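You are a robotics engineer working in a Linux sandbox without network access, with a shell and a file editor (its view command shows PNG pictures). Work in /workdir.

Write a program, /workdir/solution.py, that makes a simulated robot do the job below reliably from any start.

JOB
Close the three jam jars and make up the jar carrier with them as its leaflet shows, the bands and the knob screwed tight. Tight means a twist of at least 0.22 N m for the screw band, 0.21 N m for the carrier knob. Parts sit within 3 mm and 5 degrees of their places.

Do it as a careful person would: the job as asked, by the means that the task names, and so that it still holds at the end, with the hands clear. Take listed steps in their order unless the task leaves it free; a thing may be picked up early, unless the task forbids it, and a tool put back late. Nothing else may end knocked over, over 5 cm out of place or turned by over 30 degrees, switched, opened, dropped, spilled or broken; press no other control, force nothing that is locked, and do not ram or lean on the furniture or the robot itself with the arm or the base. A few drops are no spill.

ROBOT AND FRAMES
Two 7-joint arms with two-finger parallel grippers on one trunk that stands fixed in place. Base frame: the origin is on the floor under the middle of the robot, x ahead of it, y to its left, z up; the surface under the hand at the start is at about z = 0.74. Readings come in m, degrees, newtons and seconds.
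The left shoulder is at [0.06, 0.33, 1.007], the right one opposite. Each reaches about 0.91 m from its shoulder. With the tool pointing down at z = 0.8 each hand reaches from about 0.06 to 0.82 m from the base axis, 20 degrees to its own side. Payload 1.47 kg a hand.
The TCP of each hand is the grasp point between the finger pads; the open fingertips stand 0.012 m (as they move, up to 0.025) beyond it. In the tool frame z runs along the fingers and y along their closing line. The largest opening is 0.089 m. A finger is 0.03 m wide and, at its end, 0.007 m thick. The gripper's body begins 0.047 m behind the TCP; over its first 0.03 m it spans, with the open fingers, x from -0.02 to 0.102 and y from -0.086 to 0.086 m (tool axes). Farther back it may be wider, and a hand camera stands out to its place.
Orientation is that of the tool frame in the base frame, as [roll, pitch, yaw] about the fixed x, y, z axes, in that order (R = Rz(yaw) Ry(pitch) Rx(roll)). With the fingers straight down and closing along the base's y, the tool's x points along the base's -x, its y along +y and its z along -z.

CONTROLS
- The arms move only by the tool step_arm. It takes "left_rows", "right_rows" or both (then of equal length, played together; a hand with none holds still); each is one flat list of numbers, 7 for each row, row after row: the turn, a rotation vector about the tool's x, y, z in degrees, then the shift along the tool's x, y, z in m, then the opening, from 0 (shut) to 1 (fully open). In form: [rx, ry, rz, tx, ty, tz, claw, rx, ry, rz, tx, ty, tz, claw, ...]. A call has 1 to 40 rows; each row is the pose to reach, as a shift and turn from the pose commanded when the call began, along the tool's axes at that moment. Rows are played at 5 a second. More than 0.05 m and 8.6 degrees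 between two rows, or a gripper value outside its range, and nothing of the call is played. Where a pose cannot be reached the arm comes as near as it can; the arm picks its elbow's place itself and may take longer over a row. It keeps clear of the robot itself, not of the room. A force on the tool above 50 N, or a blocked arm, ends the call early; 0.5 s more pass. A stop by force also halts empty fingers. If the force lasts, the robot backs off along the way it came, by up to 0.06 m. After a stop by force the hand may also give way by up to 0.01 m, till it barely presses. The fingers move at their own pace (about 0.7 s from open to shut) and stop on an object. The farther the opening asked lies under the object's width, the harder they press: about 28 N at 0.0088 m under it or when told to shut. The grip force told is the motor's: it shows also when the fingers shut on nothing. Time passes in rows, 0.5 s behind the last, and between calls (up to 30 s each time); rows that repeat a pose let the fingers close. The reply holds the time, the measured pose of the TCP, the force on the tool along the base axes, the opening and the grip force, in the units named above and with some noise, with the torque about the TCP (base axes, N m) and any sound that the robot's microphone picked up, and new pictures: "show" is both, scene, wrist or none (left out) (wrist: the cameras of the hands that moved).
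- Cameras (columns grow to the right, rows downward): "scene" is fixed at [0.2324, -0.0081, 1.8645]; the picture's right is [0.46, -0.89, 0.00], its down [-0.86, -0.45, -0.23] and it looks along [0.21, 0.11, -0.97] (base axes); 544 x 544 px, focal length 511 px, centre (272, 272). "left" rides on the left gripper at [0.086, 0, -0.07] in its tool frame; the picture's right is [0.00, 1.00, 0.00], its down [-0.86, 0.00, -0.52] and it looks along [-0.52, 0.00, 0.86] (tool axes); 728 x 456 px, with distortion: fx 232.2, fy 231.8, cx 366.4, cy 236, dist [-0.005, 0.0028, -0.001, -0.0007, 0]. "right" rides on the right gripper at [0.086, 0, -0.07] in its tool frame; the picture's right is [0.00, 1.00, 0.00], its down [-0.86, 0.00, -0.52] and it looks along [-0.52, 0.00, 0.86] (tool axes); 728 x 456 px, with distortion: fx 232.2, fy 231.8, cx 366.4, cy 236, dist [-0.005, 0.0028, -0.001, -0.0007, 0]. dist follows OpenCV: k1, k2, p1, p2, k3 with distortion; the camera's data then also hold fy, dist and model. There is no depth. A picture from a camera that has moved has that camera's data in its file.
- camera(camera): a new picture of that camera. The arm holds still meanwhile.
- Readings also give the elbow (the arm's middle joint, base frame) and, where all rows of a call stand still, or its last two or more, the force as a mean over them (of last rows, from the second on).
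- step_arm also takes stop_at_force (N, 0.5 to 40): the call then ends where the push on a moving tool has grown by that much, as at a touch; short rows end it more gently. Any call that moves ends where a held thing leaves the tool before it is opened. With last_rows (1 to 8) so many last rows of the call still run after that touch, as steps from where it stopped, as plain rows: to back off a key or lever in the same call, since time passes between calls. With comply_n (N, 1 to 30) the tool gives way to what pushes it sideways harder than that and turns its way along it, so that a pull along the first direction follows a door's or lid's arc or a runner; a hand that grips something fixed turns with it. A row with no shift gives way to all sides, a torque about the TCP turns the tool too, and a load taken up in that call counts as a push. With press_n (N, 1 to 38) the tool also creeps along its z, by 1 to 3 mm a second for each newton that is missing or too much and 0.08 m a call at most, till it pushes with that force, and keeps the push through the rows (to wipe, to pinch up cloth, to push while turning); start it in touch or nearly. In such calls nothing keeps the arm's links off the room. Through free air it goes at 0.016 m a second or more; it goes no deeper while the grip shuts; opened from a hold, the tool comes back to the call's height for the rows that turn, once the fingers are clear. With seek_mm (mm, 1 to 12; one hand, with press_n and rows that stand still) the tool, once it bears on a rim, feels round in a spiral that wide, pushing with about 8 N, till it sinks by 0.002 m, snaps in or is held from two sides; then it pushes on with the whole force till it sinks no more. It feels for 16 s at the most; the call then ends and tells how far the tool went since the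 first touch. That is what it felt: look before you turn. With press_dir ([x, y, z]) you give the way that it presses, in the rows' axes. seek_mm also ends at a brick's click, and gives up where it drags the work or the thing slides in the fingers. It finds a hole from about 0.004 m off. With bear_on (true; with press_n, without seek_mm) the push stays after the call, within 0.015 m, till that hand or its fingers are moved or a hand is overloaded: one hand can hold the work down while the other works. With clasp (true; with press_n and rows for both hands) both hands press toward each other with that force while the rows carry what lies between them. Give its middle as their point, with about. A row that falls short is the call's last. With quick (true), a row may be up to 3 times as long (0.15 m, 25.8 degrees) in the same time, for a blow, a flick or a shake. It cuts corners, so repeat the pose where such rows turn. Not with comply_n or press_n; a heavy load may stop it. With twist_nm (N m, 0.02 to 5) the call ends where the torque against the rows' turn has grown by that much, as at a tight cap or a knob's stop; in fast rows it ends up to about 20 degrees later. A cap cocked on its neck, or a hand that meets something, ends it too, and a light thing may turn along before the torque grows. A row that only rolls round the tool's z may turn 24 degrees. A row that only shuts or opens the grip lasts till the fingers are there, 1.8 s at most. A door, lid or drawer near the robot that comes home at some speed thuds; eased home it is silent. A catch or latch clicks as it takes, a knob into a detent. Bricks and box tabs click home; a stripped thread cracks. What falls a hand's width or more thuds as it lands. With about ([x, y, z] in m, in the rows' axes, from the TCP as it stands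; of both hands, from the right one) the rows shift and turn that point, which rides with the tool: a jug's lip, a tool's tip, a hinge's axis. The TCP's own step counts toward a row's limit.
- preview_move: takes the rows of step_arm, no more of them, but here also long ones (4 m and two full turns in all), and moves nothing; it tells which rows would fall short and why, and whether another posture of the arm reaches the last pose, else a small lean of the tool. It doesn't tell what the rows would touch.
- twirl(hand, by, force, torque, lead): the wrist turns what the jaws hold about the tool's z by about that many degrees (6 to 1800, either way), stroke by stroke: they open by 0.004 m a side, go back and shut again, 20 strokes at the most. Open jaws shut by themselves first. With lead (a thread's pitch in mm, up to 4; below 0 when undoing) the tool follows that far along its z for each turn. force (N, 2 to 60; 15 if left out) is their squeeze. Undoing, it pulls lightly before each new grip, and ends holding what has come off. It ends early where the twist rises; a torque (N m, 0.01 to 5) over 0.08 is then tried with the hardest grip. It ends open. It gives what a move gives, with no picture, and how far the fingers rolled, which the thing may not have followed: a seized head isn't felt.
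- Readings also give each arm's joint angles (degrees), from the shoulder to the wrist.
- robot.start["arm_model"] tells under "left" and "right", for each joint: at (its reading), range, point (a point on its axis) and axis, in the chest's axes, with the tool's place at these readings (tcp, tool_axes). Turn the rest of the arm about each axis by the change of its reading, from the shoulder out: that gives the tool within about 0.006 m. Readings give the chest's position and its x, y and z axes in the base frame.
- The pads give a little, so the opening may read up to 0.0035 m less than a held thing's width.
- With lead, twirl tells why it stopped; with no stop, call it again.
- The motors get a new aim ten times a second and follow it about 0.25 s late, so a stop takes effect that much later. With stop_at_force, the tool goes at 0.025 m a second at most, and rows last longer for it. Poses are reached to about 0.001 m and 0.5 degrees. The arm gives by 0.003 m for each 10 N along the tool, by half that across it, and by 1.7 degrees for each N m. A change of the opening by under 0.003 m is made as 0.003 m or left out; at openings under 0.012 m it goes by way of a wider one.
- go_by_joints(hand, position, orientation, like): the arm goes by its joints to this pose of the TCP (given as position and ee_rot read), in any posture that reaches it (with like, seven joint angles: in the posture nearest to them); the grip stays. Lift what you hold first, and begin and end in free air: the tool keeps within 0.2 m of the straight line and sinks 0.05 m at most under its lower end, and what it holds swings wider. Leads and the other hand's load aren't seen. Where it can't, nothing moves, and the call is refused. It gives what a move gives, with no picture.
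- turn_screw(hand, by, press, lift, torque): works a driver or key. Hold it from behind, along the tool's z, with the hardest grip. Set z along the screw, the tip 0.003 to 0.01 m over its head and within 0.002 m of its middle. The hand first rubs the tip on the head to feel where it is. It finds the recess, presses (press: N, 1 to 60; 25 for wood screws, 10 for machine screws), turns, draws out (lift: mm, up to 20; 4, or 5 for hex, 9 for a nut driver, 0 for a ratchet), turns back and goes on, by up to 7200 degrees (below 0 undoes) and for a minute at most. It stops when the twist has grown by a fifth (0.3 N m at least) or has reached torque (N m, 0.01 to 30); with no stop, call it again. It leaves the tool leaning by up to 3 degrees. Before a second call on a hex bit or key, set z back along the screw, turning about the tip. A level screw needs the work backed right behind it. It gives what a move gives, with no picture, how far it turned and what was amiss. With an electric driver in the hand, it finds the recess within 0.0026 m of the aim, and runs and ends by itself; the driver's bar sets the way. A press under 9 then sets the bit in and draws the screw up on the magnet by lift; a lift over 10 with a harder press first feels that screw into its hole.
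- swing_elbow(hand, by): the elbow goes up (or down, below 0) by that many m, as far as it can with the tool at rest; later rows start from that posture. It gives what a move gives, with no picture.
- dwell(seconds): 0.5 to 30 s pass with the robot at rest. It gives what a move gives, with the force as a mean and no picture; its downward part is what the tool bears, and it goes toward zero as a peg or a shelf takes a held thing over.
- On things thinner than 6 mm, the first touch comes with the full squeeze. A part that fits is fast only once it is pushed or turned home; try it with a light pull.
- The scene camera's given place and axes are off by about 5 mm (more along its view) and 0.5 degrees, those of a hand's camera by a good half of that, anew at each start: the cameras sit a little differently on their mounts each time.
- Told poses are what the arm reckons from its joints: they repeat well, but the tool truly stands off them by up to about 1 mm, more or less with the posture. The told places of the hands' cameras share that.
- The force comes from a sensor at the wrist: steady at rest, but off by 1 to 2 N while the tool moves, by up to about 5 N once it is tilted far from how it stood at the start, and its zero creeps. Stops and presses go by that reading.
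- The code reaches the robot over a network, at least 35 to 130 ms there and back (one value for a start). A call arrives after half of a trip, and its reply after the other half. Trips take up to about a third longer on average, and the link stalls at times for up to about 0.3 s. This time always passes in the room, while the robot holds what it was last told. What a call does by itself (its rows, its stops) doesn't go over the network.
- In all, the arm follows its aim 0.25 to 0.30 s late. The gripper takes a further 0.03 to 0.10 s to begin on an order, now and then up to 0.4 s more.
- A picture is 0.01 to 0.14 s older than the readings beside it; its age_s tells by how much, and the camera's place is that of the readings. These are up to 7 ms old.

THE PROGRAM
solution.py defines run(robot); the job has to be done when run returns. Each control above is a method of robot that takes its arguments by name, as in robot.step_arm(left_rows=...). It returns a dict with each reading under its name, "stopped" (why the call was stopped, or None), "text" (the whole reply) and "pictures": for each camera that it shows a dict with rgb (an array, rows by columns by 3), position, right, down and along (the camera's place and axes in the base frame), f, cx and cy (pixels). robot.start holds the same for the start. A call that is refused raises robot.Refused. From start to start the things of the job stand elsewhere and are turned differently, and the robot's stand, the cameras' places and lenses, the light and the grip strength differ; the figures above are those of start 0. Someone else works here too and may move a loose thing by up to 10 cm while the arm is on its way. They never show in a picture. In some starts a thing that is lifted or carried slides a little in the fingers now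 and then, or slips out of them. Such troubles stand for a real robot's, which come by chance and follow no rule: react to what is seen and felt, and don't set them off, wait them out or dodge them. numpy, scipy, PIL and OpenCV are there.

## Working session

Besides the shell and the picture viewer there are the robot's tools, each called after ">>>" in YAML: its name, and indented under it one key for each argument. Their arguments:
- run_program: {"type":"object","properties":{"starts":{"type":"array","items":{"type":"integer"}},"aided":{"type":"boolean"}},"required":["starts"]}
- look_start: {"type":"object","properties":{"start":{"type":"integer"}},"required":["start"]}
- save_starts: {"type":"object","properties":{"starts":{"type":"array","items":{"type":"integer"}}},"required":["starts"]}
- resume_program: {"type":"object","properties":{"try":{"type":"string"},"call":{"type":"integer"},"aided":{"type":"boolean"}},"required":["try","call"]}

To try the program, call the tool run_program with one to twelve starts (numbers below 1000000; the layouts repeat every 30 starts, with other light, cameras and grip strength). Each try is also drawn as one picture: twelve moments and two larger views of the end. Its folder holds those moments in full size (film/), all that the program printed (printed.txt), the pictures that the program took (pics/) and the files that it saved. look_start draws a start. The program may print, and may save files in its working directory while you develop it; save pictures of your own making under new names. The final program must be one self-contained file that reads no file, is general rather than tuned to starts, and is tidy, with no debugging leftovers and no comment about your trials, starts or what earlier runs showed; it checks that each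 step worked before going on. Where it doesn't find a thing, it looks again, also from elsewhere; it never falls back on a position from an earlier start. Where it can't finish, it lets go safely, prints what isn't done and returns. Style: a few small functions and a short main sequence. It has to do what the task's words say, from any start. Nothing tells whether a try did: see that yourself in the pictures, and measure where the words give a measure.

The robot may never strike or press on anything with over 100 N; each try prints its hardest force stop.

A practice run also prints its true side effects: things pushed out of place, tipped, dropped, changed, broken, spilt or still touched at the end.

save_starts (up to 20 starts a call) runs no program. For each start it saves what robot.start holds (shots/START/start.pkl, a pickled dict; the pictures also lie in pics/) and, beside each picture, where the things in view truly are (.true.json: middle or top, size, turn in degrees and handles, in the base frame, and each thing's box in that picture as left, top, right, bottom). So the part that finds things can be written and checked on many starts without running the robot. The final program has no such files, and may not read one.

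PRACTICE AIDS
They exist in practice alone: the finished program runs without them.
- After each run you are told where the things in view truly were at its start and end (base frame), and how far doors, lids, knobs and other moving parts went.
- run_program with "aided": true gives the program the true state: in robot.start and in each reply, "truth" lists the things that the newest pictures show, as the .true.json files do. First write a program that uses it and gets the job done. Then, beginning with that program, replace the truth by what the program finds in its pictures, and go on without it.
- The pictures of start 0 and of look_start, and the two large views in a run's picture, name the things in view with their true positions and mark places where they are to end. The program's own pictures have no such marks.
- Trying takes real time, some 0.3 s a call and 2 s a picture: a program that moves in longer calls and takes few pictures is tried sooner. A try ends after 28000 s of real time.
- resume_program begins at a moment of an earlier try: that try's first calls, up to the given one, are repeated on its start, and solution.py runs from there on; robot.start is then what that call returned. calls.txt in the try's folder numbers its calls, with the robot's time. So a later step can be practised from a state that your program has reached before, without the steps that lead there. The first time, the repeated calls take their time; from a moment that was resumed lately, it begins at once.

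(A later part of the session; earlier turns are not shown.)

```bash
cd /workdir; python dev/rep.py '020*' | uniq -f1 | cut -c1-200 | grep -v "no .* is within reach"
```

```text
== 020_start31 392
   121.1 l move<travel<bring [0.5188, 0.5373, 0.9355] [179.8, 0.0, 20.0]  ...  w 0.0 q 25 -1 stopped in row 5 (left hand): the held thing left the tool; the commanded pose is now the measured one
   121.1  PRINT Looking again: the jar slipped out of the fingers
   twists [] loc err p50/p95 [0.8 1. ]
== 020_start34 816
   109.5  LOC jar take<fit<make_up None share 0.00 moved None ERR None 0
   109.5  PRINT Looking again: the jar is no longer where it stood
   280.5  HOLD ring review_hold<put_on 0.002 [-0.7 -0.2 0.7 0.8] share 0.68 TRUE (([-0.7, 0.1, 0.5]), 4)
   280.5  HOLD ring review_hold<put_on 0.012 [-0.7 -0.2 0.7 0.8] share 0.68 TRUE (([-0.7, 0.1, 0.5]), 4)
   400.2  HOLD lid review_hold<put_on 0.002 [-2.3 -0. 1. -2.4] share 0.82 TRUE (([-0.8, 0.1, -0. ]), 0)
   427.8  HOLD lid review_hold<put_on 0.002 [-2.1 0.1 0.5 -3.4] share 0.87 TRUE (([ 0. , -0.6, 0. ]), 0)
   537.9  HOLD band review_hold<close_jar 0.002 [-1.7 -0.3 1.4 0.6] share 0.75 TRUE (([-1.6, -0.1, 0.7]), 0)
   579.0  HOLD band review_hold<put_on 0.002 [2.4 0.2 1.6 0.9] share 0.71 TRUE (([ 2. , -0. , 1.2]), 1)
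   619.9  SHORT band 4.9
   637.1  SEEK -4.3
   716.7  HOLD band review_hold<close_jar 0.002 [ 0. -0.1 -3.5 1.2] share 0.79 TRUE (([ 0.7, -0.3, -4. ]), 0)
   716.7  HOLD band review_hold<close_jar 0.012 [ 0. -0.1 -3.5 1.3] share 0.79 TRUE (([ 0.7, -0.3, -4. ]), 0)
   816.6  HOLD band review_hold<put_on 0.002 [-0.7 1. -0.7 -6.7] share 0.20 TRUE (([-1.4, -0.3, 8.9]), 1)
   816.6  HOLD band review_hold<put_on 0.012 [-1.1 -0.1 10.4 0.8] share 0.56 TRUE (([-1.4, -0.3, 8.9]), 1)
   926.8  HOLD band review_hold<close_jar 0.002 [ 0.7 -0.1 -3.1 1.4] share 0.53 TRUE (([ 0. , -0.1, -4.4]), 0)
   926.8  HOLD band review_hold<close_jar 0.012 [ 0.8 -0.1 -3.1 1.4] share 0.55 TRUE (([ 0. , -0.1, -4.4]), 0)
   1039.0  HOLD band review_hold<put_on 0.002 [ 2.8 1.1 -2.9 3.1] share 0.25 TRUE (([-0.6, -0.2, 8.6]), 1)
   1039.0  HOLD band review_hold<put_on 0.012 [-1.6 -0.4 8.9 -0.6] share 0.75 TRUE (([-0.6, -0.2, 8.6]), 1)
   1109.0  SHORT knob 4.1
   1114.5  SEEK -4.8
   1273.6  HEIGHT knob [ 0.6638 -0.011 0.8739] share 0.61 [ 0.663 -0.011 0.875]
   1273.6  PRINT The carrier is made up; the bands and the knob are tight.
   twists [0.41, 0.5, 0.48, 0.46] loc err p50/p95 [0.6 1.4]
== 020_start36 807
   271.5  LOC lid take<fit<make_up [ 0.577 -0.2871 0.74 ] share 0.55 moved [0.8 0.2] ERR [ 2. -0.1 0. ] 0
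   280.7  HOLD lid review_hold<put_on 0.002 [-2.3 -0.5 0.3 -2.8] share 0.87 TRUE (([-1.4, -0.7, -0.1]), 0)
   297.7  LOC lid spot<take<fit None share 0.18 moved None ERR None 0
   297.7  PRINT Looking again: the lid is no longer where it stood
   686.2  HOLD band review_hold<put_on 0.002 [-2.8 0.2 -1.1 -4.3] share 0.71 TRUE (([-2.9, 0.2, -2.3]), 2)
   686.2  HOLD band review_hold<put_on 0.012 [-3.2 0.3 -2. -1.3] share 0.72 TRUE (([-2.9, 0.2, -2.3]), 2)
   748.2  SHORT band 4.2
   765.6  SEEK -6.7
   768.8  PRINT Looking again: the band does not sit in its place
   twists [0.43, 0.58] loc err p50/p95 [0.6 1.8]
== 020_start38 898
   268.1  HOLD lid grasp<take 0.002 [ 2.2 0.1 -0.8 2.3] share 0.79 TRUE (([ 0.5, -0.8, 0. ]), 0)
   272.7  HOLD lid review_hold<put_on 0.002 [-2.6 -0.1 0.8 -2.6] share 0.87 TRUE (([-0.2, -0.6, 0.3]), 0)
   295.5  HOLD lid grasp<take 0.002 [ 2.6 -0.3 -1.1 2.1] share 0.82 TRUE (([ 0.3, -0.4, -0. ]), 0)
   303.5  HOLD lid review_hold<put_on 0.002 [-2.7 0.1 0.5 -2.7] share 0.92 TRUE (([ 1.1, 0.5, -0.8]), 0)
   529.9  HOLD band review_hold<put_on 0.002 [-0.6 1.3 -2.6 -5.7] share 0.23 TRUE (([0.5, 0.9, 7. ]), 0)
   529.9  HOLD band review_hold<put_on 0.012 [-0.3 0.1 8.4 1.3] share 0.57 TRUE (([0.5, 0.9, 7. ]), 0)
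   707.7  HOLD band review_hold<put_on 0.002 [-2.3 0.7 6.8 9.9] share 0.29 TRUE (([-0.2, 0.4, 7.2]), 0)
   707.7  HOLD band review_hold<put_on 0.012 [-0.6 0. 7.9 0.7] share 0.77 TRUE (([-0.2, 0.4, 7.2]), 0)
   875.3  HOLD band review_hold<put_on 0.002 [-0.3 0. 3.7 0.4] share 0.72 TRUE (([-0.4, 0. , 3.2]), 0)
   930.3  LOC knob spot<take<fit None share 0.84 moved None ERR None 0
   930.3  PRINT Looking again: the knob is no longer where it stood
   999.5  LOC knob spot<take<fit None share 0.48 moved None ERR None 0
   999.5  PRINT Looking again: the knob is no longer where it stood
   1068.7  LOC knob spot<take<fit None share 0.83 moved None ERR None 0
   1068.7  PRINT Looking again: the knob is no longer where it stood
   1139.3  LOC knob spot<take<fit None share 0.83 moved None ERR None 0
   1139.3  PRINT Looking again: the knob is no longer where it stood
   1379.1  HEIGHT knob [0.5094 0.0828 0.8764] share 0.67 [0.51 0.083 0.875]
   1379.1  PRINT The carrier is made up; the bands and the knob are tight.
   twists [0.42, 0.44, 0.46, 0.43] loc err p50/p95 [0.9 1.2]
== 020_start39 891
   97.0  HOLD jar review_hold<put_on 0.002 [ 0. -0.1 1.5 0. ] share 0.87 TRUE (([-0.4, -0.7, 1.8]), 0)
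   97.0  HOLD jar review_hold<put_on 0.012 [ 0. -0.1 1.5 0. ] share 0.88 TRUE (([-0.4, -0.7, 1.8]), 0)
   115.2  LOC jar take<fit<make_up None share 0.03 moved None ERR None 0
   115.2  PRINT Looking again: the jar is no longer where it stood
   279.7 r move<lower<put_on [0.6056, 0.082, 0.9383] [-179.9, 0.0, 40.1]  ...  w 0.0 q 40 8 stopped in row 3 (right hand): the held thing left the tool; the commanded pose is now the measured one
   279.7  PRINT Looking again: the ring slipped out of the fingers
   328.1  HOLD ring grasp<take 0.002 [-2.3 0.4 0.1 4.5] share 0.53 TRUE (([ 0.4, 0.4, -5. ]), 13)
   332.8  HOLD ring review_hold<put_on 0.002 [-2.7 -0.1 3.8 3.4] share 0.49 TRUE (([ 0.1, 0.4, -4.8]), 13)
   332.8  HOLD ring review_hold<put_on 0.012 [ 3.5 -0. -7.5 9.3] share 0.41 TRUE (([ 0.1, 0.4, -4.8]), 13)
   337.1  SHORT ring -3.5
   357.0  HOLD lid grasp<take 0.002 [-2.3 0. 0.9 -3. ] share 0.87 TRUE (([-0.5, -0.1, -0.1]), 0)
   363.0  HOLD lid review_hold<put_on 0.002 [ 1.5 0.1 -0.2 2.7] share 0.87 TRUE (([-0.1, 0. , 0.3]), 1)
   367.2  SHORT lid 3.8
   384.6  SEEK -2.7
   439.3  HOLD lid review_hold<put_on 0.002 [ 0.9 -0.1 0.8 4.2] share 0.71 TRUE (([ 0.3, -0.1, 0.2]), 0)
   620.3  HOLD band review_hold<put_on 0.002 [-1. 0.2 6.9 -0.1] share 0.73 TRUE (([-1.2, 0.2, 7.1]), 1)
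   620.3  HOLD band review_hold<put_on 0.012 [-1.1 0.3 7. 0. ] share 0.73 TRUE (([-1.2, 0.2, 7.1]), 1)
   979.0  LOC knob spot<take<fit None share 0.80 moved None ERR None 0
   979.0  PRINT Looking again: the knob is no longer where it stood
   1019.9  LOC knob spot<take<fit [ 0.4189 -0.0921 0.74 ] share 0.34 moved [-4.3 6.3] ERR [3.9 0.9 0. ] 0
   1022.8  LOC knob take<fit<make_up None share 0.73 moved None ERR None 0
   1022.8  PRINT Looking again: the knob is no longer where it stood
   1063.4  LOC knob spot<take<fit None share 0.30 moved None ERR None 0
   1063.4  PRINT Looking again: the knob is no longer where it stood
   1104.0  LOC knob spot<take<fit None share 0.84 moved None ERR None 0
   1104.0  PRINT Looking again: the knob is no longer where it stood
   1144.8  LOC knob spot<take<fit None share 0.28 moved None ERR None 0
   1144.8  PRINT Looking again: the knob is no longer where it stood
   1186.9  LOC knob spot<take<fit [ 0.4189 -0.092 0.74 ] share 0.34 moved [-5.1 5.6] ERR [3.9 1. 0. ] 0
   1188.4  LOC knob take<fit<make_up None share 0.78 moved None ERR None 0
   1188.4  PRINT Looking again: the knob is no longer where it stood
   1232.3  LOC knob spot<take<fit None share 0.81 moved None ERR None 0
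   1232.3  PRINT Looking again: the knob is no longer where it stood
   1257.8  PRINT Not finished: the knob is no longer where it stood
   twists [0.41, 0.49, 0.43] loc err p50/p95 [0.6 1.5]
== 020_start40 841
   272.7  HOLD lid grasp<take 0.002 [ 2.1 0.1 -0.9 2.2] share 0.84 TRUE (([ 0.3, 0.3, -0. ]), 0)
   278.0  HOLD lid review_hold<put_on 0.002 [-3. -0.3 1.2 -2.4] share 0.82 TRUE (([-0. , -0.2, -0.4]), 1)
   300.0  HOLD lid grasp<take 0.002 [ 2.1 0.1 -0.5 2.5] share 0.82 TRUE (([ 0.5, -0.1, 0. ]), 0)
   306.8  HOLD lid review_hold<put_on 0.002 [-1.8 -0.1 0.6 -3.2] share 0.97 TRUE (([ 0.2, -0. , 0.2]), 0)
   336.4  HOLD lid review_hold<put_on 0.002 [ 0.9 -0.1 1. 4.4] share 0.76 TRUE (([0.6, 0.2, 0.4]), 0)
   358.2  LOC band take<fit<make_up None share 0.00 moved None ERR None 0
   358.2  PRINT Looking again: the band is no longer where it stood
   583.9  HOLD band review_hold<put_on 0.002 [-0.3 -0.1 4.7 5.9] share 0.36 TRUE (([-1.2, -1.4, 8.8]), 0)
   583.9  HOLD band review_hold<put_on 0.012 [-1.2 -0.2 8.7 0. ] share 0.73 TRUE (([-1.2, -1.4, 8.8]), 0)
   786.9  HOLD band review_hold<put_on 0.002 [-1.6 -0. 5.8 6.3] share 0.27 TRUE (([-2.4, -0.4, 9.1]), 1)
   786.9  HOLD band review_hold<put_on 0.012 [-2.2 -0. 9.6 2.1] share 0.57 TRUE (([-2.4, -0.4, 9.1]), 1)
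   1239.1  HEIGHT knob [0.56 0.0319 0.8768] share 0.66 [0.561 0.032 0.875]
   1239.1  PRINT The carrier is made up; the bands and the knob are tight.
   twists [0.51, 0.46, 0.43, 0.47] loc err p50/p95 [0.7 1.3]
```

```bash
cd /workdir; f(){ grep -B$3 -A$4 -m1 "$2" runs/$1/log.txt | grep -v "PIC\|CARRIER" | sed 's/; the commanded pose.*//' | cut -c1-200; echo; }; f 020_start31 "left the tool" 5 1; f 020_start39 "left the tool" 13 1; f 016_start31 "left the tool" 4 1; grep -E "PLAN|STOCK" runs/020_start39/log.txt | sed -n 7,9p | cut -c1-700; grep -B6 "HOLD jar review_hold.*0.002.* 1.5" runs/020_start39/log.txt | cut -c1-200
```

```text
   LOC jar take<fit<make_up [0.5183 0.5374 0.74  ] share 0.92 moved [0.1 0.3] ERR [-0.7  0.4 -0. ] 0
118.0 l move<take<fit [0.518, 0.5369, 0.7994] [179.9, -0.1, 19.9] F [-0.2, -0.6, 0.5] T 0.0 w 0.0719 q 23 5 
119.4 l grip<grasp<take [0.5179, 0.537, 0.7994] [179.9, -0.1, 19.9] F [0.2, -0.6, 0.2] T -0.01 w 0.058 q 23 5 
   HOLD jar grasp<take 0.002 [ 0.8 -0.3 -0.   0.4] share 0.90 TRUE (array([0.7, 0.3, 0. ]), 0)
121.1 l move<travel<bring [0.5188, 0.5373, 0.9355] [179.8, 0.0, 20.0] F [-0.3, -0.5, 0.3] T -0.01 w 0.0 q 25 -1 stopped in row 5 (left hand): the held thing left the tool
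   PRINT Looking again: the jar slipped out of the fingers

   LOC ring take<fit<make_up [ 0.5149 -0.212   0.754 ] share 0.85 moved [-0.1 -0.2] ERR [ 0.9 -0.  -0. ] 0
272.5 r move<take<fit [0.5157, -0.2306, 0.7791] [-180.0, 0.0, 2.1] F [0.4, 0.1, 0.5] T -0.01 w 0.0218 q 35 26 stopped in row 2 (right hand): the force on the tool changed by as much as was asked
273.9 r grip<grasp<take [0.5157, -0.2306, 0.7791] [-180.0, 0.0, 2.1] F [0.2, 0.1, 0.1] T -0.02 w 0.0109 q 35 26 
   HOLD ring grasp<take 0.002 [ 0.4  0.1 -0.   0.1] share 0.82 TRUE (array([-0.1,  0.5, -0. ]), 0)
275.8 r move<travel<bring [0.5154, -0.2301, 0.9387] [-180.0, 0.0, 2.1] F [0.3, 0.0, -0.3] T -0.01 w 0.0109 q 41 11 
278.4 r move<travel<bring [0.5785, 0.0582, 0.9382] [-179.9, 0.0, 40.1] F [0.0, -0.2, -0.4] T 0.0 w 0.0109 q 43 11 
   HOLD ring review_hold<put_on 0.002 [ 0.1 -0.5 -0.   0.2] share 0.81 TRUE (array([-0.1, -0.2,  0.1]), 0)
   HOLD ring review_hold<put_on 0.012 [ 0.1 -0.5 -0.   0.2] share 0.81 TRUE (array([-0.1, -0.2,  0.1]), 0)
   LOC carrier see_carrier<put_on<fit [0.5546 0.1454 0.74  ] share 0.72 moved [-0.5  0.3] ERR [0.6 0.4 0. ] 0
   LOC jar see_seat<put_on<fit [0.5932 0.0966 0.748 ] share 0.69 moved [0.7 0.3] ERR [0.2 0.6 0. ] 0
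279.7 r move<lower<put_on [0.6056, 0.082, 0.9383] [-179.9, 0.0, 40.1] F [0.2, 0.0, -0.7] T -0.01 w 0.0 q 40 8 stopped in row 3 (right hand): the held thing left the tool
   PRINT Looking again: the ring slipped out of the fingers

164.3 r move<take<fit [0.5352, -0.2716, 0.779] [179.9, 0.0, -4.8] F [-0.3, 0.2, 0.6] T 0.0 w 0.0217 q 32 27 e 1.26 stopped in row 3 (right hand): the force on the tool changed by as much as was asked
165.6 r slide<take<fit [0.5353, -0.2717, 0.779] [179.9, 0.0, -4.8] F [-0.4, 0.4, 0.0] T 0.0 w 0.0217 q 32 27 e 1.26 
166.9 r grip<take<fit [0.5354, -0.2718, 0.78] [179.9, 0.0, -4.8] F [-0.1, 0.5, -0.1] T 0.0 w 0.0109 q 32 27 e 1.26 
168.8 r move<travel<put [0.5357, -0.272, 0.9395] [179.9, -0.1, -4.8] F [-0.5, 0.3, -0.2] T 0.0 w 0.0109 q 38 14 e 1.3 
171.8 r move<travel<put [0.5687, 0.1075, 0.9393] [-179.9, -0.1, 19.9] F [-0.7, 0.2, -0.1] T 0.0 w 0.0 q 39 33 e 1.16 stopped in row 12 (right hand): the held thing left the tool
   HELD ring [-0.004   0.0026  0.1513] tilt 70 expected [ 0.     -0.0191  0.026 ] SLID

   PLAN ring [0.5781 0.202  0.832 ] ('left', array([ 0.516, -0.13 ,  0.754]), 0, np.int64(2))
   PLAN ring [0.4938 0.1358 0.832 ] ('left', array([ 0.512, -0.05 ,  0.754]), 0, np.int64(2))
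   PLAN ring [0.5929 0.0959 0.832 ] ('right', array([ 0.516, -0.214,  0.754]), 0, np.int64(2))
92.8 l grip<grasp<take [0.5375, 0.3144, 0.8002] [179.9, -0.1, -30.2] F [0.2, 0.0, 0.5] T 0.0 w 0.0581 q 26 -19 
   PIC 18 grasp<take
   HOLD jar grasp<take 0.002 [ 0.1 -0.4  0.   0.4] share 0.78 TRUE (array([-0.8, -0.3, -0. ]), 0)
95.0 l move<travel<bring [0.5372, 0.3144, 0.9672] [179.9, 0.0, -30.3] F [0.0, 0.1, -2.2] T 0.0 w 0.0581 q 28 -28 
97.0 l move<travel<bring [0.5697, 0.1233, 0.967] [179.9, 0.0, -50.2] F [-0.2, 0.2, -2.2] T 0.0 w 0.0577 q 36 -20 
   PIC 19 put_on<fit
   HOLD jar review_hold<put_on 0.002 [ 0.  -0.1  1.5  0. ] share 0.87 TRUE (array([-0.4, -0.7,  1.8]), 0)
```

View /workdir/runs/020_start31/film.png

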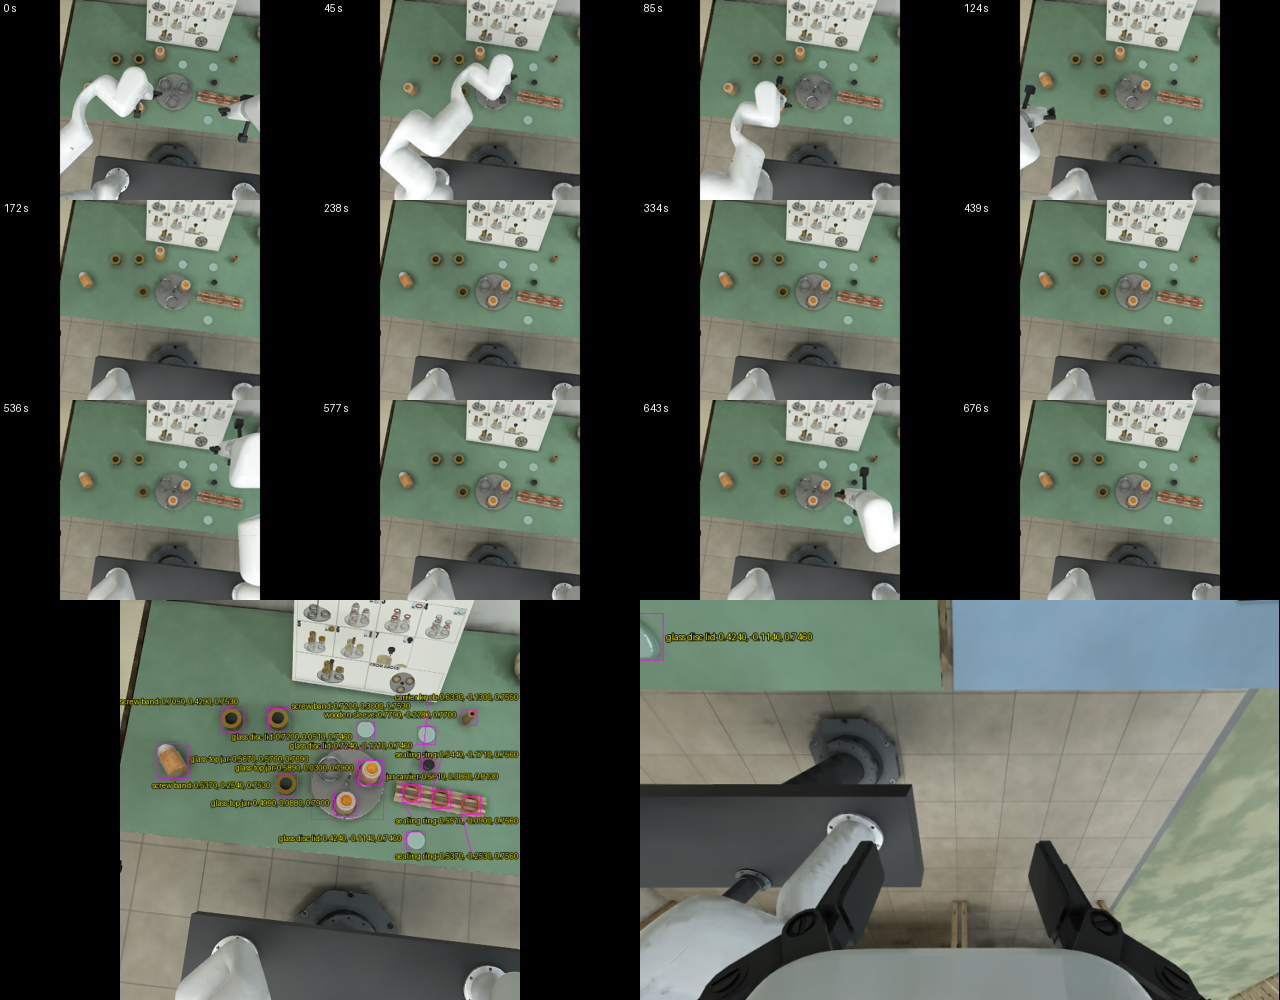

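```bash
cd /workdir && cat build.sh && wc -l src/*.py && cat src/a_head.py src/c_see.py
```

```text
#!/bin/bash
cd /workdir/src; cat a_head.py c_see.py c_fit.py b_hand.py d_plan.py e_bench.py f_job.py > ../solution.py
[ "$1" = dev ] && cat z_dev.py >> ../solution.py
cd ..; python -c "import ast;ast.parse(open('solution.py').read())"; wc -l solution.py
   84 src/a_head.py
  195 src/b_hand.py
  121 src/c_fit.py
  129 src/c_see.py
   82 src/d_plan.py
  114 src/e_bench.py
  274 src/f_job.py
   89 src/z_aided.py
   74 src/z_dev.py
 1162 total
"""Closes three jam jars and makes up the jar carrier, in the order of its leaflet."""
from contextlib import suppress
from dataclasses import dataclass
from itertools import product

import cv2
import numpy as np
from scipy.optimize import least_squares
from scipy.spatial.transform import Rotation

UP = np.array([0.0, 0.0, 1.0])
TABLE = 0.74
POST_TOP = TABLE + 0.147
POCKET_CIRCLE = 0.062
FULL_OPENING = 0.0887
WALL_GRIP = 0.0191
BOARD_TOP = 0.014
RING_DROP = 0.01
CLOSED_JAR = 0.093
STATION = np.array([0.5, 0.0, TABLE + 0.36])
SIDEWAYS_JOINTS = [-10, 15, 0, 126, 85, 96, 38]


@dataclass(frozen=True)
class Kind:
    count: int
    radius: float
    height: float
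    grip: float      # height of the TCP over the foot
    opening: float   # of the fingers on their way down to it
    width: float     # as the shut fingers read it
    entry: float     # height of the foot over the table where it first can meet its seat
    seat: float      # height of the foot over the table once it is put on


KINDS = {
    'jar': Kind(3, 0.029, 0.084, 0.060, 0.072, 0.0577, 0.026, 0.008),
    'ring': Kind(3, 0.0245, 0.004, 0.025, 0.022, 0.0108, 0.092, 0.092),
    'lid': Kind(3, 0.0245, 0.012, 0.0245, 0.062, 0.0483, 0.092, 0.086),
    'band': Kind(3, 0.0285, 0.027, 0.035, 0.070, 0.0565, 0.098, 0.080),
    'sleeve': Kind(1, 0.011, 0.060, 0.060, 0.036, 0.0213, 0.147, 0.075),
    'knob': Kind(1, 0.016, 0.030, 0.038, 0.046, 0.0312, 0.147, 0.142),
}


@dataclass(eq=False)
class Thing:
    kind: str
    foot: np.ndarray
    yaw: float = 0.0


class Trouble(Exception):
    """A step did not work; the text tells why."""


def heading(angle):
    return np.array([np.cos(np.radians(angle)), np.sin(np.radians(angle)), 0.0])


def azimuth(vector):
    return np.degrees(np.arctan2(vector[1], vector[0]))


def wrap(angle):
    return (angle + 180) % 360 - 180


def turned(vector):
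    return Rotation.from_rotvec(vector, degrees=True).as_matrix()


def rotvec(matrix):
    return Rotation.from_matrix(matrix).as_rotvec(degrees=True)


def level(point, z):
    return np.array([point[0], point[1], z])


def apart(a, b):
    return np.hypot(a[0] - b[0], a[1] - b[1])




# Bounds on redness, blueness and lightness: logarithms, measured from the table's own green.
COLOURS = {
    'table': ((-0.08, -0.09, -0.9), (0.09, 0.07, 0.4)),
    'jam': ((0.47, -9, -0.6), (9, -0.2, 9)),
    'glass': ((0.1, -0.2, -0.25), (0.45, 0.3, 9)),
    'red': ((0.6, -0.25, -9), (9, 0.2, 9)),
    'pale': ((-0.05, 0.07, 0.06), (0.13, 0.3, 9)),
    'glare': ((-0.05, -0.1, 0.45), (0.3, 0.35, 9)),
    'gold': ((0.2, -9, -0.7), (0.52, -0.38, 9)),
    'shine': ((0.1, -9, 0.15), (0.5, -0.1, 9)),
    'shade': ((-9, -9, -9), (9, 9, -0.6)),
    'brown': ((0.36, -0.45, -1.3), (0.58, -0.08, 0.1)),
    'black': ((0.08, 0.06, -9), (0.32, 0.4, -0.35)),
    'steel': ((0.12, 0.05, -0.9), (0.3, 0.35, 9)),
    'wood': ((0.28, -0.2, -1.2), (0.6, 0.08, 0.4)),
    'paper': ((0.12, 0.05, 0.1), (0.3, 0.3, 9)),
}


def disc(height, *radii, count=12):
    return np.array([r * heading(360 * (k + 0.5 * i) / count) + height * UP
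                     for i, r in enumerate(radii) for k in range(count)])


def grid(*axes):
    return np.stack(np.meshgrid(*axes, indexing='ij'), axis=-1).reshape(-1, len(axes))


def on_leaflet(ups, sides):
    return np.array([[0.73 * up, side, up] for up in ups for side in sides])


# Marks that tell a thing: colours, the points where they show, and the share of them that is ample.
MARKS = {
    'jar': [('jam', np.r_[disc(0.075, 0.007, count=6), disc(0.025, 0.012, count=6)], 0.35),
            ('glass', disc(0.077, 0.018, 0.022), 0.8),
            ('jam glass wood', np.r_[disc(0.012, 0.019), disc(0.075, 0.023)], 1),
            ('table', np.r_[disc(0.01, 0.037), disc(0.075, 0.034)], 0.6)],
    'ring': [('red', disc(0.003, 0.0215, 0.023), 1),
             ('wood table steel', disc(0.003, 0.012, 0.032), 0.8)],
    'lid': [('pale glare', disc(0.012, 0.008, 0.02), 1),
            ('table', disc(0.01, 0.032, 0.038), 0.8)],
    'band': [('gold shine', disc(0.027, 0.021, 0.025), 1),
             ('shade', disc(0.027, 0.004, 0.011, count=6), 0.8),
             ('table', disc(0.02, 0.04, 0.046), 0.5)],
    'sleeve': [('brown', np.r_[disc(0.058, 0.007, count=6), disc(0.03, 0.005, count=6), disc(0.006, 0.005, count=6)], 1),
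               ('table', disc(0.06, 0.018, 0.023), 0.7),
               ('table', disc(0.005, 0.02, 0.025), 0.7)],
    'knob': [('black', disc(0.027, 0.005, 0.012, count=6), 1),
             ('table', disc(0.025, 0.024, 0.03), 0.85)],
    'carrier': [('steel', disc(0.008, 0.05, 0.094, count=18), 0.9),
                ('table', disc(0.008, 0.108, 0.116, count=18), 0.9)],
    'board': [('wood red', disc(0.01, 0.008, 0.024), 1),
              ('wood red', grid(np.linspace(-0.117, 0.117, 9), [-0.022, 0, 0.022], [0.01]), 1),
              ('table', np.r_[grid(np.linspace(-0.11, 0.11, 6), [-0.042, 0.042], [0.005]),
                              grid([-0.137, 0.137], [-0.02, 0, 0.02], [0.005])], 0.95)],
    'leaflet': [('paper', on_leaflet([0.012, 0.03], np.linspace(-0.2, 0.2, 11)), 1),
                ('table', np.r_[grid([-0.012], np.linspace(-0.2, 0.2, 11), [0]),
                                on_leaflet([0.005, 0.015], [-0.225, 0.225])], 1)],
}


class View:
    """A picture with the place that it was taken from, put right by what is known of the camera's mount."""

    def __init__(self, picture, mount=np.zeros(6)):
        self.focal = np.array([picture['f'], picture.get('fy', picture['f'])])
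        self.centre = np.array([picture['cx'], picture['cy']]) - 0.5
        self.told = np.array(picture['position']), np.array([picture[k] for k in ('right', 'down', 'along')]).T
        self.remount(mount)
        matrix = np.c_[np.r_[np.diag(self.focal), [[0, 0]]], [*self.centre, 1]]
        rgb = cv2.undistort(np.float32(picture['rgb']), matrix, np.array(picture.get('dist', [0.0] * 5)))
        red, green, blue = cv2.split(np.log(rgb + 4))
        tint = np.dstack([red - green, blue - green, green])
        greens = tint[(red + blue - 2 * green < -0.25) & (red - green < -0.03) & (green > 3.8)]
        self.tint = tint - np.median(greens if len(greens) else tint.reshape(-1, 3), axis=0)
        self.smooth = cv2.GaussianBlur(np.log(rgb + 20), (0, 0), 0.7)

    def remount(self, mount):
        self.eye = self.told[0] + self.told[1] @ mount[:3]
        self.axes = self.told[1] @ turned(mount[3:])

    def pixels(self, points):
        seen = (points - self.eye) @ self.axes
        return seen[..., :2] / np.maximum(seen[..., 2:], 0.001) * self.focal + self.centre

    @staticmethod
    def sample(image, pixels):
        """The image at these pixels, or zero outside it."""
        flat = np.float32(pixels).reshape(-1, 2)
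        table = np.resize(flat, (len(flat) // 1024 + 1, 1024, 2))
        values = cv2.remap(image, table, None, cv2.INTER_LINEAR).reshape(-1, *image.shape[2:])
        return values[:len(flat)].reshape(*pixels.shape[:-1], *image.shape[2:])

    def share(self, colours, points):
        """The share of the points (last axis but one) that show one of the colours."""
        mask = np.max([cv2.inRange(self.tint, *COLOURS[c]) for c in colours.split()], axis=0)
        return self.sample(mask, self.pixels(points)).mean(axis=-1) / 255

    def likeness(self, kind, feet, yaw=0):
        """How much a thing of this kind seems to stand at each of the places, from 0 to 1."""
        score = np.ones(len(feet))
        for colours, points, ample in MARKS[kind]:
            alive = score > 0.15
            if alive.any():
                share = self.share(colours, feet[alive, None] + points @ turned(UP * yaw).T)
                score[alive] *= np.minimum(share / ample, 0.9 + 0.1 * share)
        return score * (score > 0.15)


def find(views, kind, height=0.0, yaws=(0,)):
    """The things of a kind that two or more views agree on, the surest first."""
    xs, ys = np.arange(0.22, 0.95, 0.004), np.arange(-0.65, 0.75, 0.004)
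    feet = grid(xs, ys, [TABLE + height])
    colours, points, _ = MARKS[kind][0]
    hopeful = np.max([view.share(colours, feet[:, None] + points[::4]) for view in views], axis=0) > 0.3
    scores, maps = [], np.zeros((len(views), len(xs), len(ys)))
    for yaw in yaws:
        maps.reshape(len(views), -1)[:, hopeful] = [view.likeness(kind, feet[hopeful], yaw) for view in views]
        agreed = np.sort([cv2.dilate(m, np.ones((5, 5))) for m in maps], axis=0)[-2:].mean(axis=0)
        scores.append((agreed + 0.05 * cv2.blur(np.sum(maps ** 2, axis=0), (3, 3))).ravel())
    best, things = np.max(scores, axis=0), []
    while best.max() > 0.65:
        k = best.argmax()
        things.append(Thing(kind, feet[k], yaws[np.argmax([score[k] for score in scores])]))
        best[np.linalg.norm(feet - feet[k], axis=1) < 0.04] = 0
    return things
```

```bash
cd /workdir && cat src/c_fit.py src/b_hand.py
```

```text
# Edges of the parts, as circles: radius, height, and 1 where only the half that faces the camera shows, -1 the other.
EDGES = {
    'jar': [(0.0152, 0.084, 0), (0.0247, 0.074, 0), (0.019, 0.074, 1)],
    'ring': [(0.0245, 0.004, -1), (0.0246, 0.0007, 1), (0.0198, 0.0036, 1), (0.0197, 0.001, -1)],
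    'lid': [(0.0237, 0.012, -1), (0.0242, 0.010, 1)],
    'band': [(0.0287, 0.027, 0), (0.017, 0.027, 0)],
    'sleeve': [(0.0111, 0.06, 0), (0.0043, 0.0587, 0), (0.0108, 0, 1)],
    'knob': [(0.0121, 0.0303, 0), (0.0154, 0.027, -1), (0.0154, 0.0157, 1)],
    'carrier': [(0.0997, 0.008, 0)],
    'pocket': [(0.0344, 0.027, 0), (0.0306, 0.024, 0)],
    'mouth': [(0.0152, 0.084, 0)],
}


def outline(view, kind, foot, frame=np.eye(3)):
    """Points on the edges of a thing that show in the view, each with the way out from it."""
    points = []
    for radius, height, side in EDGES[kind]:
        outward = disc(0, 1, count=int(24 + 600 * radius)) @ frame.T
        circle = foot + radius * outward + height * frame[:, 2]
        facing = np.sum(outward * (view.eye - circle), axis=1)
        points.append(np.stack([circle, outward], axis=1)[side * facing >= 0])
    return np.concatenate(points)


def across(view, edges, axis):
    """The direction in the picture that crosses each edge."""
    along = view.pixels(edges[:, 0] + 0.001 * np.cross(axis, edges[:, 1])) - view.pixels(edges[:, 0])
    return along[:, ::-1] * [1, -1] / np.linalg.norm(along, axis=1, keepdims=True)


def contrast(view, pixels, normals):
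    step = view.sample(view.smooth, pixels + 0.7 * normals) - view.sample(view.smooth, pixels - 0.7 * normals)
    tint = step - step.mean(axis=-1, keepdims=True)
    inside = ((pixels > 4) & (pixels < np.array(view.smooth.shape[1::-1]) - 5)).all(axis=-1)
    return np.linalg.norm(step + 2 * tint, axis=-1) * inside


def trace(view, pixels, normals):
    """The nearest sharp edge across each pixel, and whether there is one."""
    steps = np.linspace(-2.5, 2.5, 51)
    profile = contrast(view, pixels[:, None] + steps[:, None] * normals[:, None], normals[:, None])
    peak = (profile * np.exp(-steps ** 2 / 18)).argmax(axis=1)
    near = abs(steps - steps[peak][:, None]) < 1
    weight = np.maximum(profile - 0.8 * profile[np.arange(len(peak)), peak][:, None], 0) * near + 1e-9
    offset = weight @ steps / weight.sum(axis=1)
    return pixels + offset[:, None] * normals, (profile.max(axis=1) > 0.05) & (abs(offset) < 2)


def displaced(points, pivot, changes):
    """The points after each of the changes, given as a shift and a turn about the pivot."""
    return (points - pivot) @ turned(changes[..., 3:]).swapaxes(-1, -2) + pivot + changes[..., None, :3]


def fit_edges(view, edges, pivot, freedoms, axis=UP):
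    """Lays edges onto the picture. A freedom is the largest change of one kind that may be needed.

    Tells the change, and the share of the edges that the picture bears out."""
    freedoms, points, normals = np.array(freedoms), edges[:, 0], across(view, edges, axis)
    swept = np.linalg.norm(view.pixels(displaced(points, pivot, 0.01 * freedoms)) - view.pixels(points), axis=-1)
    tried = grid(*(np.linspace(-1, 1, 2 * int(s * 100 / 1.5) + 3) for s in swept.mean(axis=1)))
    strength = contrast(view, view.pixels(displaced(points[::2], pivot, tried @ freedoms)), normals[::2])
    amounts = tried[(strength / (strength + 0.15)).mean(axis=1).argmax()]

    def misses(amounts):
        return np.sum((view.pixels(displaced(points, pivot, amounts @ freedoms)) - found) * normals, axis=1) * sharp

    for _ in range(3):
        found, sharp = trace(view, view.pixels(displaced(points, pivot, amounts @ freedoms)), normals)
        amounts = least_squares(misses, amounts, loss='cauchy', f_scale=0.5).x
    return amounts @ freedoms, np.mean(sharp & (abs(misses(amounts)) < 0.7))


def sideways(span):
    return [[span, 0, 0, 0, 0, 0], [0, span, 0, 0, 0, 0]]


def calibrate(views, things):
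    """The error in a hand camera's mount, from how the things shift between its views."""
    mount, shifts = np.zeros(6), np.zeros((len(things), 3))
    for span in (0.012, 0.003):
        sightings = []
        for view, (k, thing) in product(views, enumerate(things)):
            view.remount(mount)
            foot = thing.foot + shifts[k]
            if view.likeness(thing.kind, foot + grid(*[np.linspace(-span, span, 7)] * 2, [0])).max() > 0.7:
                edges = outline(view, thing.kind, foot)
                change, share = fit_edges(view, edges, foot, sideways(span))
                normals = across(view, edges, UP)
                found, sharp = trace(view, view.pixels(edges[:, 0] + change[:3]), normals)
                if share > 0.5:
                    sightings.append((view, k, edges[sharp, 0] - shifts[k], found[sharp], normals[sharp]))

        def misses(unknown):
            for view in views:
                view.remount(unknown[:6] * [0.001, 0.001, 0.001, 0.1, 0.1, 0.1])
            moved = np.c_[unknown[6:].reshape(-1, 2) / 1000, np.zeros(len(things))]
            return np.concatenate([unknown / 10, *(np.sum((view.pixels(points + moved[k]) - found) * normals, axis=1)
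                                                   for view, k, points, found, normals in sightings)])

        unknown = least_squares(misses, np.zeros(6 + 2 * len(things)), loss='soft_l1', f_scale=0.5).x
        mount = unknown[:6] * [0.001, 0.001, 0.001, 0.1, 0.1, 0.1]
        shifts[:, :2] = unknown[6:].reshape(-1, 2) / 1000
    return mount


def locate(view, kind, foot, span):
    """Where a standing thing is, judged by its edges, or None if they don't show near that place."""
    change, share = fit_edges(view, outline(view, kind, foot), foot, sideways(span))
    return foot + change[:3] if share > 0.33 and abs(change).max() < 1.3 * span else None


def spot(view, kind, foot, span):
    """Like locate, for a thing that stands free and is first picked out by its colours."""
    feet = foot + grid(*[np.linspace(-span, span, 41)] * 2, [0])
    scores = view.likeness(kind, feet)
    best = feet[scores.argmax()]
    near = (scores > 0.9 * scores.max()) & (np.linalg.norm(feet - best, axis=1) < 0.015)
    return locate(view, kind, feet[near].mean(axis=0), 0.004 + span / 20) if scores.max() > 0.4 else None
def tool_frame(turn, tilt=0.0):
    """Fingers down, the camera on the side `turn`, the fingers swung that way by `tilt`."""
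    return turned(UP * turn) @ turned([0, -tilt, 0]) @ np.diag([1.0, -1.0, -1.0])


@dataclass
class Hold:
    """How a thing lies in the fingers."""
    part: Thing
    length: float      # from its top to its foot
    lie: np.ndarray    # its top along the tool's x, y and z, and the tilt of the tool that keeps it upright
    bias: np.ndarray   # what the picture adds to that

    def frame(self):
        return tool_frame(0, self.lie[3]).T

    def foot(self):
        return self.lie[:3] - self.length * self.frame()[:, 2]


class Hand:
    def __init__(self, robot, side):
        self.robot, self.side = robot, side
        self.sign = 1 if side == 'left' else -1
        self.shoulder = np.array([0.06, 0.33 * self.sign, 1.007])
        self.mount = np.zeros(6)
        self.opening = FULL_OPENING
        self.parked = False
        self.hold = None
        self.read(robot.start)
        self.aim, self.aim_frame = self.position, self.frame

    def read(self, reply):
        self.position = np.array(reply[self.side + '_position'])
        self.frame = Rotation.from_euler('xyz', reply[self.side + '_ee_rot'], degrees=True).as_matrix()
        self.force = np.array(reply[self.side + '_contact_force'])
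        self.twist = reply[self.side + '_wrist_torque'][2]
        self.width = reply[self.side + '_width']
        self.joints = reply[self.side + '_joint angles']
        return reply.get('stopped')

    def check_hold(self):
        if self.hold and self.width < 0.005:
            kind, self.hold = self.hold.part.kind, None
            raise Trouble(f'the {kind} slipped out of the fingers')

    def look(self):
        return View(self.robot.camera(camera=self.side)['pictures'][self.side], self.mount)

    def see_hold(self, view, span):
        """The lie of the held thing as the view shows it, and the share of its edges that bear this out."""
        hold, (x, y, z) = self.hold, self.frame.T
        frame, top = self.frame @ hold.frame(), self.position + self.frame @ hold.lie[:3]
        edges = outline(view, hold.part.kind, top - KINDS[hold.part.kind].height * frame[:, 2], frame)
        freedoms = [[*x * span, 0, 0, 0], [*y * 0.0015, 0, 0, 0], [*z * span, 0, 0, 0], [0, 0, 0, *y * span * 1500]]
        change, share = fit_edges(view, edges, top, freedoms, frame[:, 2])
        return hold.lie + [*change[:3] @ self.frame, -change[3:] @ y] - hold.bias, share

    def review_hold(self, view):
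        """Takes note if the held thing has slid in the fingers."""
        lie, share = max((self.see_hold(view, span) for span in (0.002, 0.012)), key=lambda seen: seen[1])
        if share < 0.3:
            raise Trouble(f'the {self.hold.part.kind} lies askew in the fingers')
        if np.any(abs(lie - self.hold.lie) > [0.0012, 0.0012, 0.0015, 2]):
            self.hold.lie = lie

    def play(self, rows, **options):
        """Plays rows of (turn, shift, opening) and tells why they were stopped, if they were."""
        flat = [float(v) for turn, shift, opening in rows for v in (*turn, *shift, min(opening / FULL_OPENING, 1))]
        stopped = self.read(self.robot.step_arm(**{self.side + '_rows': flat}, **options))
        turn, shift, self.opening = rows[-1]
        self.aim, self.aim_frame = self.aim + self.aim_frame @ shift, self.aim_frame @ turned(turn)
        if stopped or np.linalg.norm(self.aim - self.position) > 0.004 or abs(self.aim_frame - self.frame).max() > 0.04:
            self.aim, self.aim_frame = self.position, self.frame
        self.parked = False
        self.check_hold()
        return stopped

    def grip(self, opening):
        self.play([(np.zeros(3), np.zeros(3), opening)] * 3)

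    def let_go(self, kind):
        self.hold = None
        self.grip(0.017 if kind == 'ring' else KINDS[kind].width + 0.01)

    def wrist_angle(self, position, turn):
        return wrap(turn - azimuth(position - self.shoulder))

    def reaches(self, position, frame):
        wrist = position - 0.247 * frame[:, 2] - self.shoulder
        outward = wrist - (wrist @ frame[:, 2]) * frame[:, 2]
        return 0.2 < np.linalg.norm(wrist - 0.076 * outward / np.linalg.norm(outward)) < 0.642

    def leaning(self, position, frame):
        """The frame, leant outward just as far as it takes to reach the position."""
        axis = heading(azimuth(position - self.shoulder) - 90)
        frames = (turned(axis * lean) @ frame for lean in range(45))
        return next((f for f in frames if self.reaches(position, f)), frame)

    def posture(self, position, frame):
        """A pose as numbers that can be blended: position, lean, and turn on the wrist's own scale."""
        normal = np.cross(-UP, frame[:, 2])
        lean = normal / np.sinc(np.arccos(np.clip(-frame[2, 2], -1, 1)) / np.pi) * 180 / np.pi
        turn = azimuth(turned(-lean) @ frame[:, 0])
        return np.r_[position, lean, azimuth(position - self.shoulder) + self.wrist_angle(position, turn)]

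    def move(self, position, frame=None, **options):
        """Goes straight to a pose with the fingers roughly down, never through the wrist's end stop."""
        frame = self.leaning(position, self.aim_frame if frame is None else frame)
        while True:
            start = self.posture(self.aim, self.aim_frame)
            way = self.posture(position, frame) - start
            count = int(max(np.linalg.norm(way[:3]) / 0.04, (np.linalg.norm(way[3:6]) + abs(way[6])) / 8)) + 1
            rows = []
            for share in np.minimum(np.arange(1, count + 3) / count, 1)[:40]:
                at = start + way * share
                turn = rotvec(self.aim_frame.T @ turned(at[3:6]) @ tool_frame(at[6]))
                rows.append((turn, self.aim_frame.T @ (at[:3] - self.aim), self.opening))
            stopped = self.play(rows, **options)
            self.aim = self.aim + 0.3 * (self.position - self.aim)
            self.aim_frame = turned(0.3 * rotvec(self.frame @ self.aim_frame.T)) @ self.aim_frame
            if stopped or count <= 40:
                return stopped

    def settle(self, position, frame):
        """Moves, and works off what the arm misses the pose by."""
        for _ in range(3):
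            self.move(position, frame)
            if apart(self.position, position) < 0.0007:
                return

    def slide(self, shift, **options):
        """Shifts the tool from where it is told to be, whichever way it points."""
        count = int(np.linalg.norm(shift) / 0.04) + 1
        shares = np.minimum(np.arange(1, count + 3) / count, 1)
        return self.play([(np.zeros(3), self.aim_frame.T @ shift * s, self.opening) for s in shares], **options)

    def travel(self, position, frame, height):
        """Goes up to a free height, across, and down to the position."""
        if self.position[2] < height - 0.005:
            self.move(level(self.position, height))
        self.move(level(position, max(height, position[2])), frame)
        if position[2] < height - 0.005:
            return self.move(position, frame, stop_at_force=10)

    def swing_to(self, position, frame, joints):
        angles = Rotation.from_matrix(frame).as_euler('xyz', degrees=True)
        self.aim, self.aim_frame, self.parked = np.array(position), frame, False
        self.read(self.robot.go_by_joints(hand=self.side, position=[float(v) for v in position],
                                          orientation=[float(v) for v in angles], like=joints))

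    def park(self):
        if not self.parked:
            if self.position[2] < TABLE + 0.25:
                self.move(level(self.position, TABLE + 0.26))
            self.swing_to([0.28, 0.58 * self.sign, TABLE + 0.31], tool_frame(0), [-49, -20, 0, 125, 0, 75, -49])
            self.parked = True

    def stroke(self, angle, step, press, **options):
        """Shuts the fingers, bears down a little and turns clockwise by the angle."""
        down = UP * press
        rolls = np.linspace(0, angle, int(np.ceil(angle / step)) + 1)
        self.grip(0)
        return self.play([(UP * roll, down, 0) for roll in (*rolls, angle, angle)], **options)

    def wring(self):
        """Turns on in small steps till the twist is ample, and tells the highest twist felt."""
        highest = 0
        for _ in range(15):
            self.play([(UP * 2, np.zeros(3), 0)])
            highest = max(highest, self.twist)
            if highest > 0.4:
                break
        return highest

    def run_on(self, position, turn, length):
        for _ in range(int(np.ceil(800 / length))):
            self.move(position, tool_frame(turn))
            self.stroke(length, 24, 0.0025)
            self.let_go('band')

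    def tighten(self, kind, position, turn, length, strokes, step):
        for _ in range(strokes):
            self.move(position, tool_frame(turn))
            twist = self.wring() if self.stroke(length, step, 0.0015, twist_nm=0.15) else 0
            self.let_go(kind)
            if twist > 0.25:
                return
        raise Trouble(f'the {kind} does not get tight')

    def seek(self):
        """Feels round for the way down past a rim; tells the change in height."""
        before, down = self.position[2], [float(v) for v in self.aim_frame.T @ -UP]
        self.play([(np.zeros(3), np.zeros(3), 0)] * 10, press_n=8, seek_mm=4, press_dir=down)
        return self.position[2] - before
```

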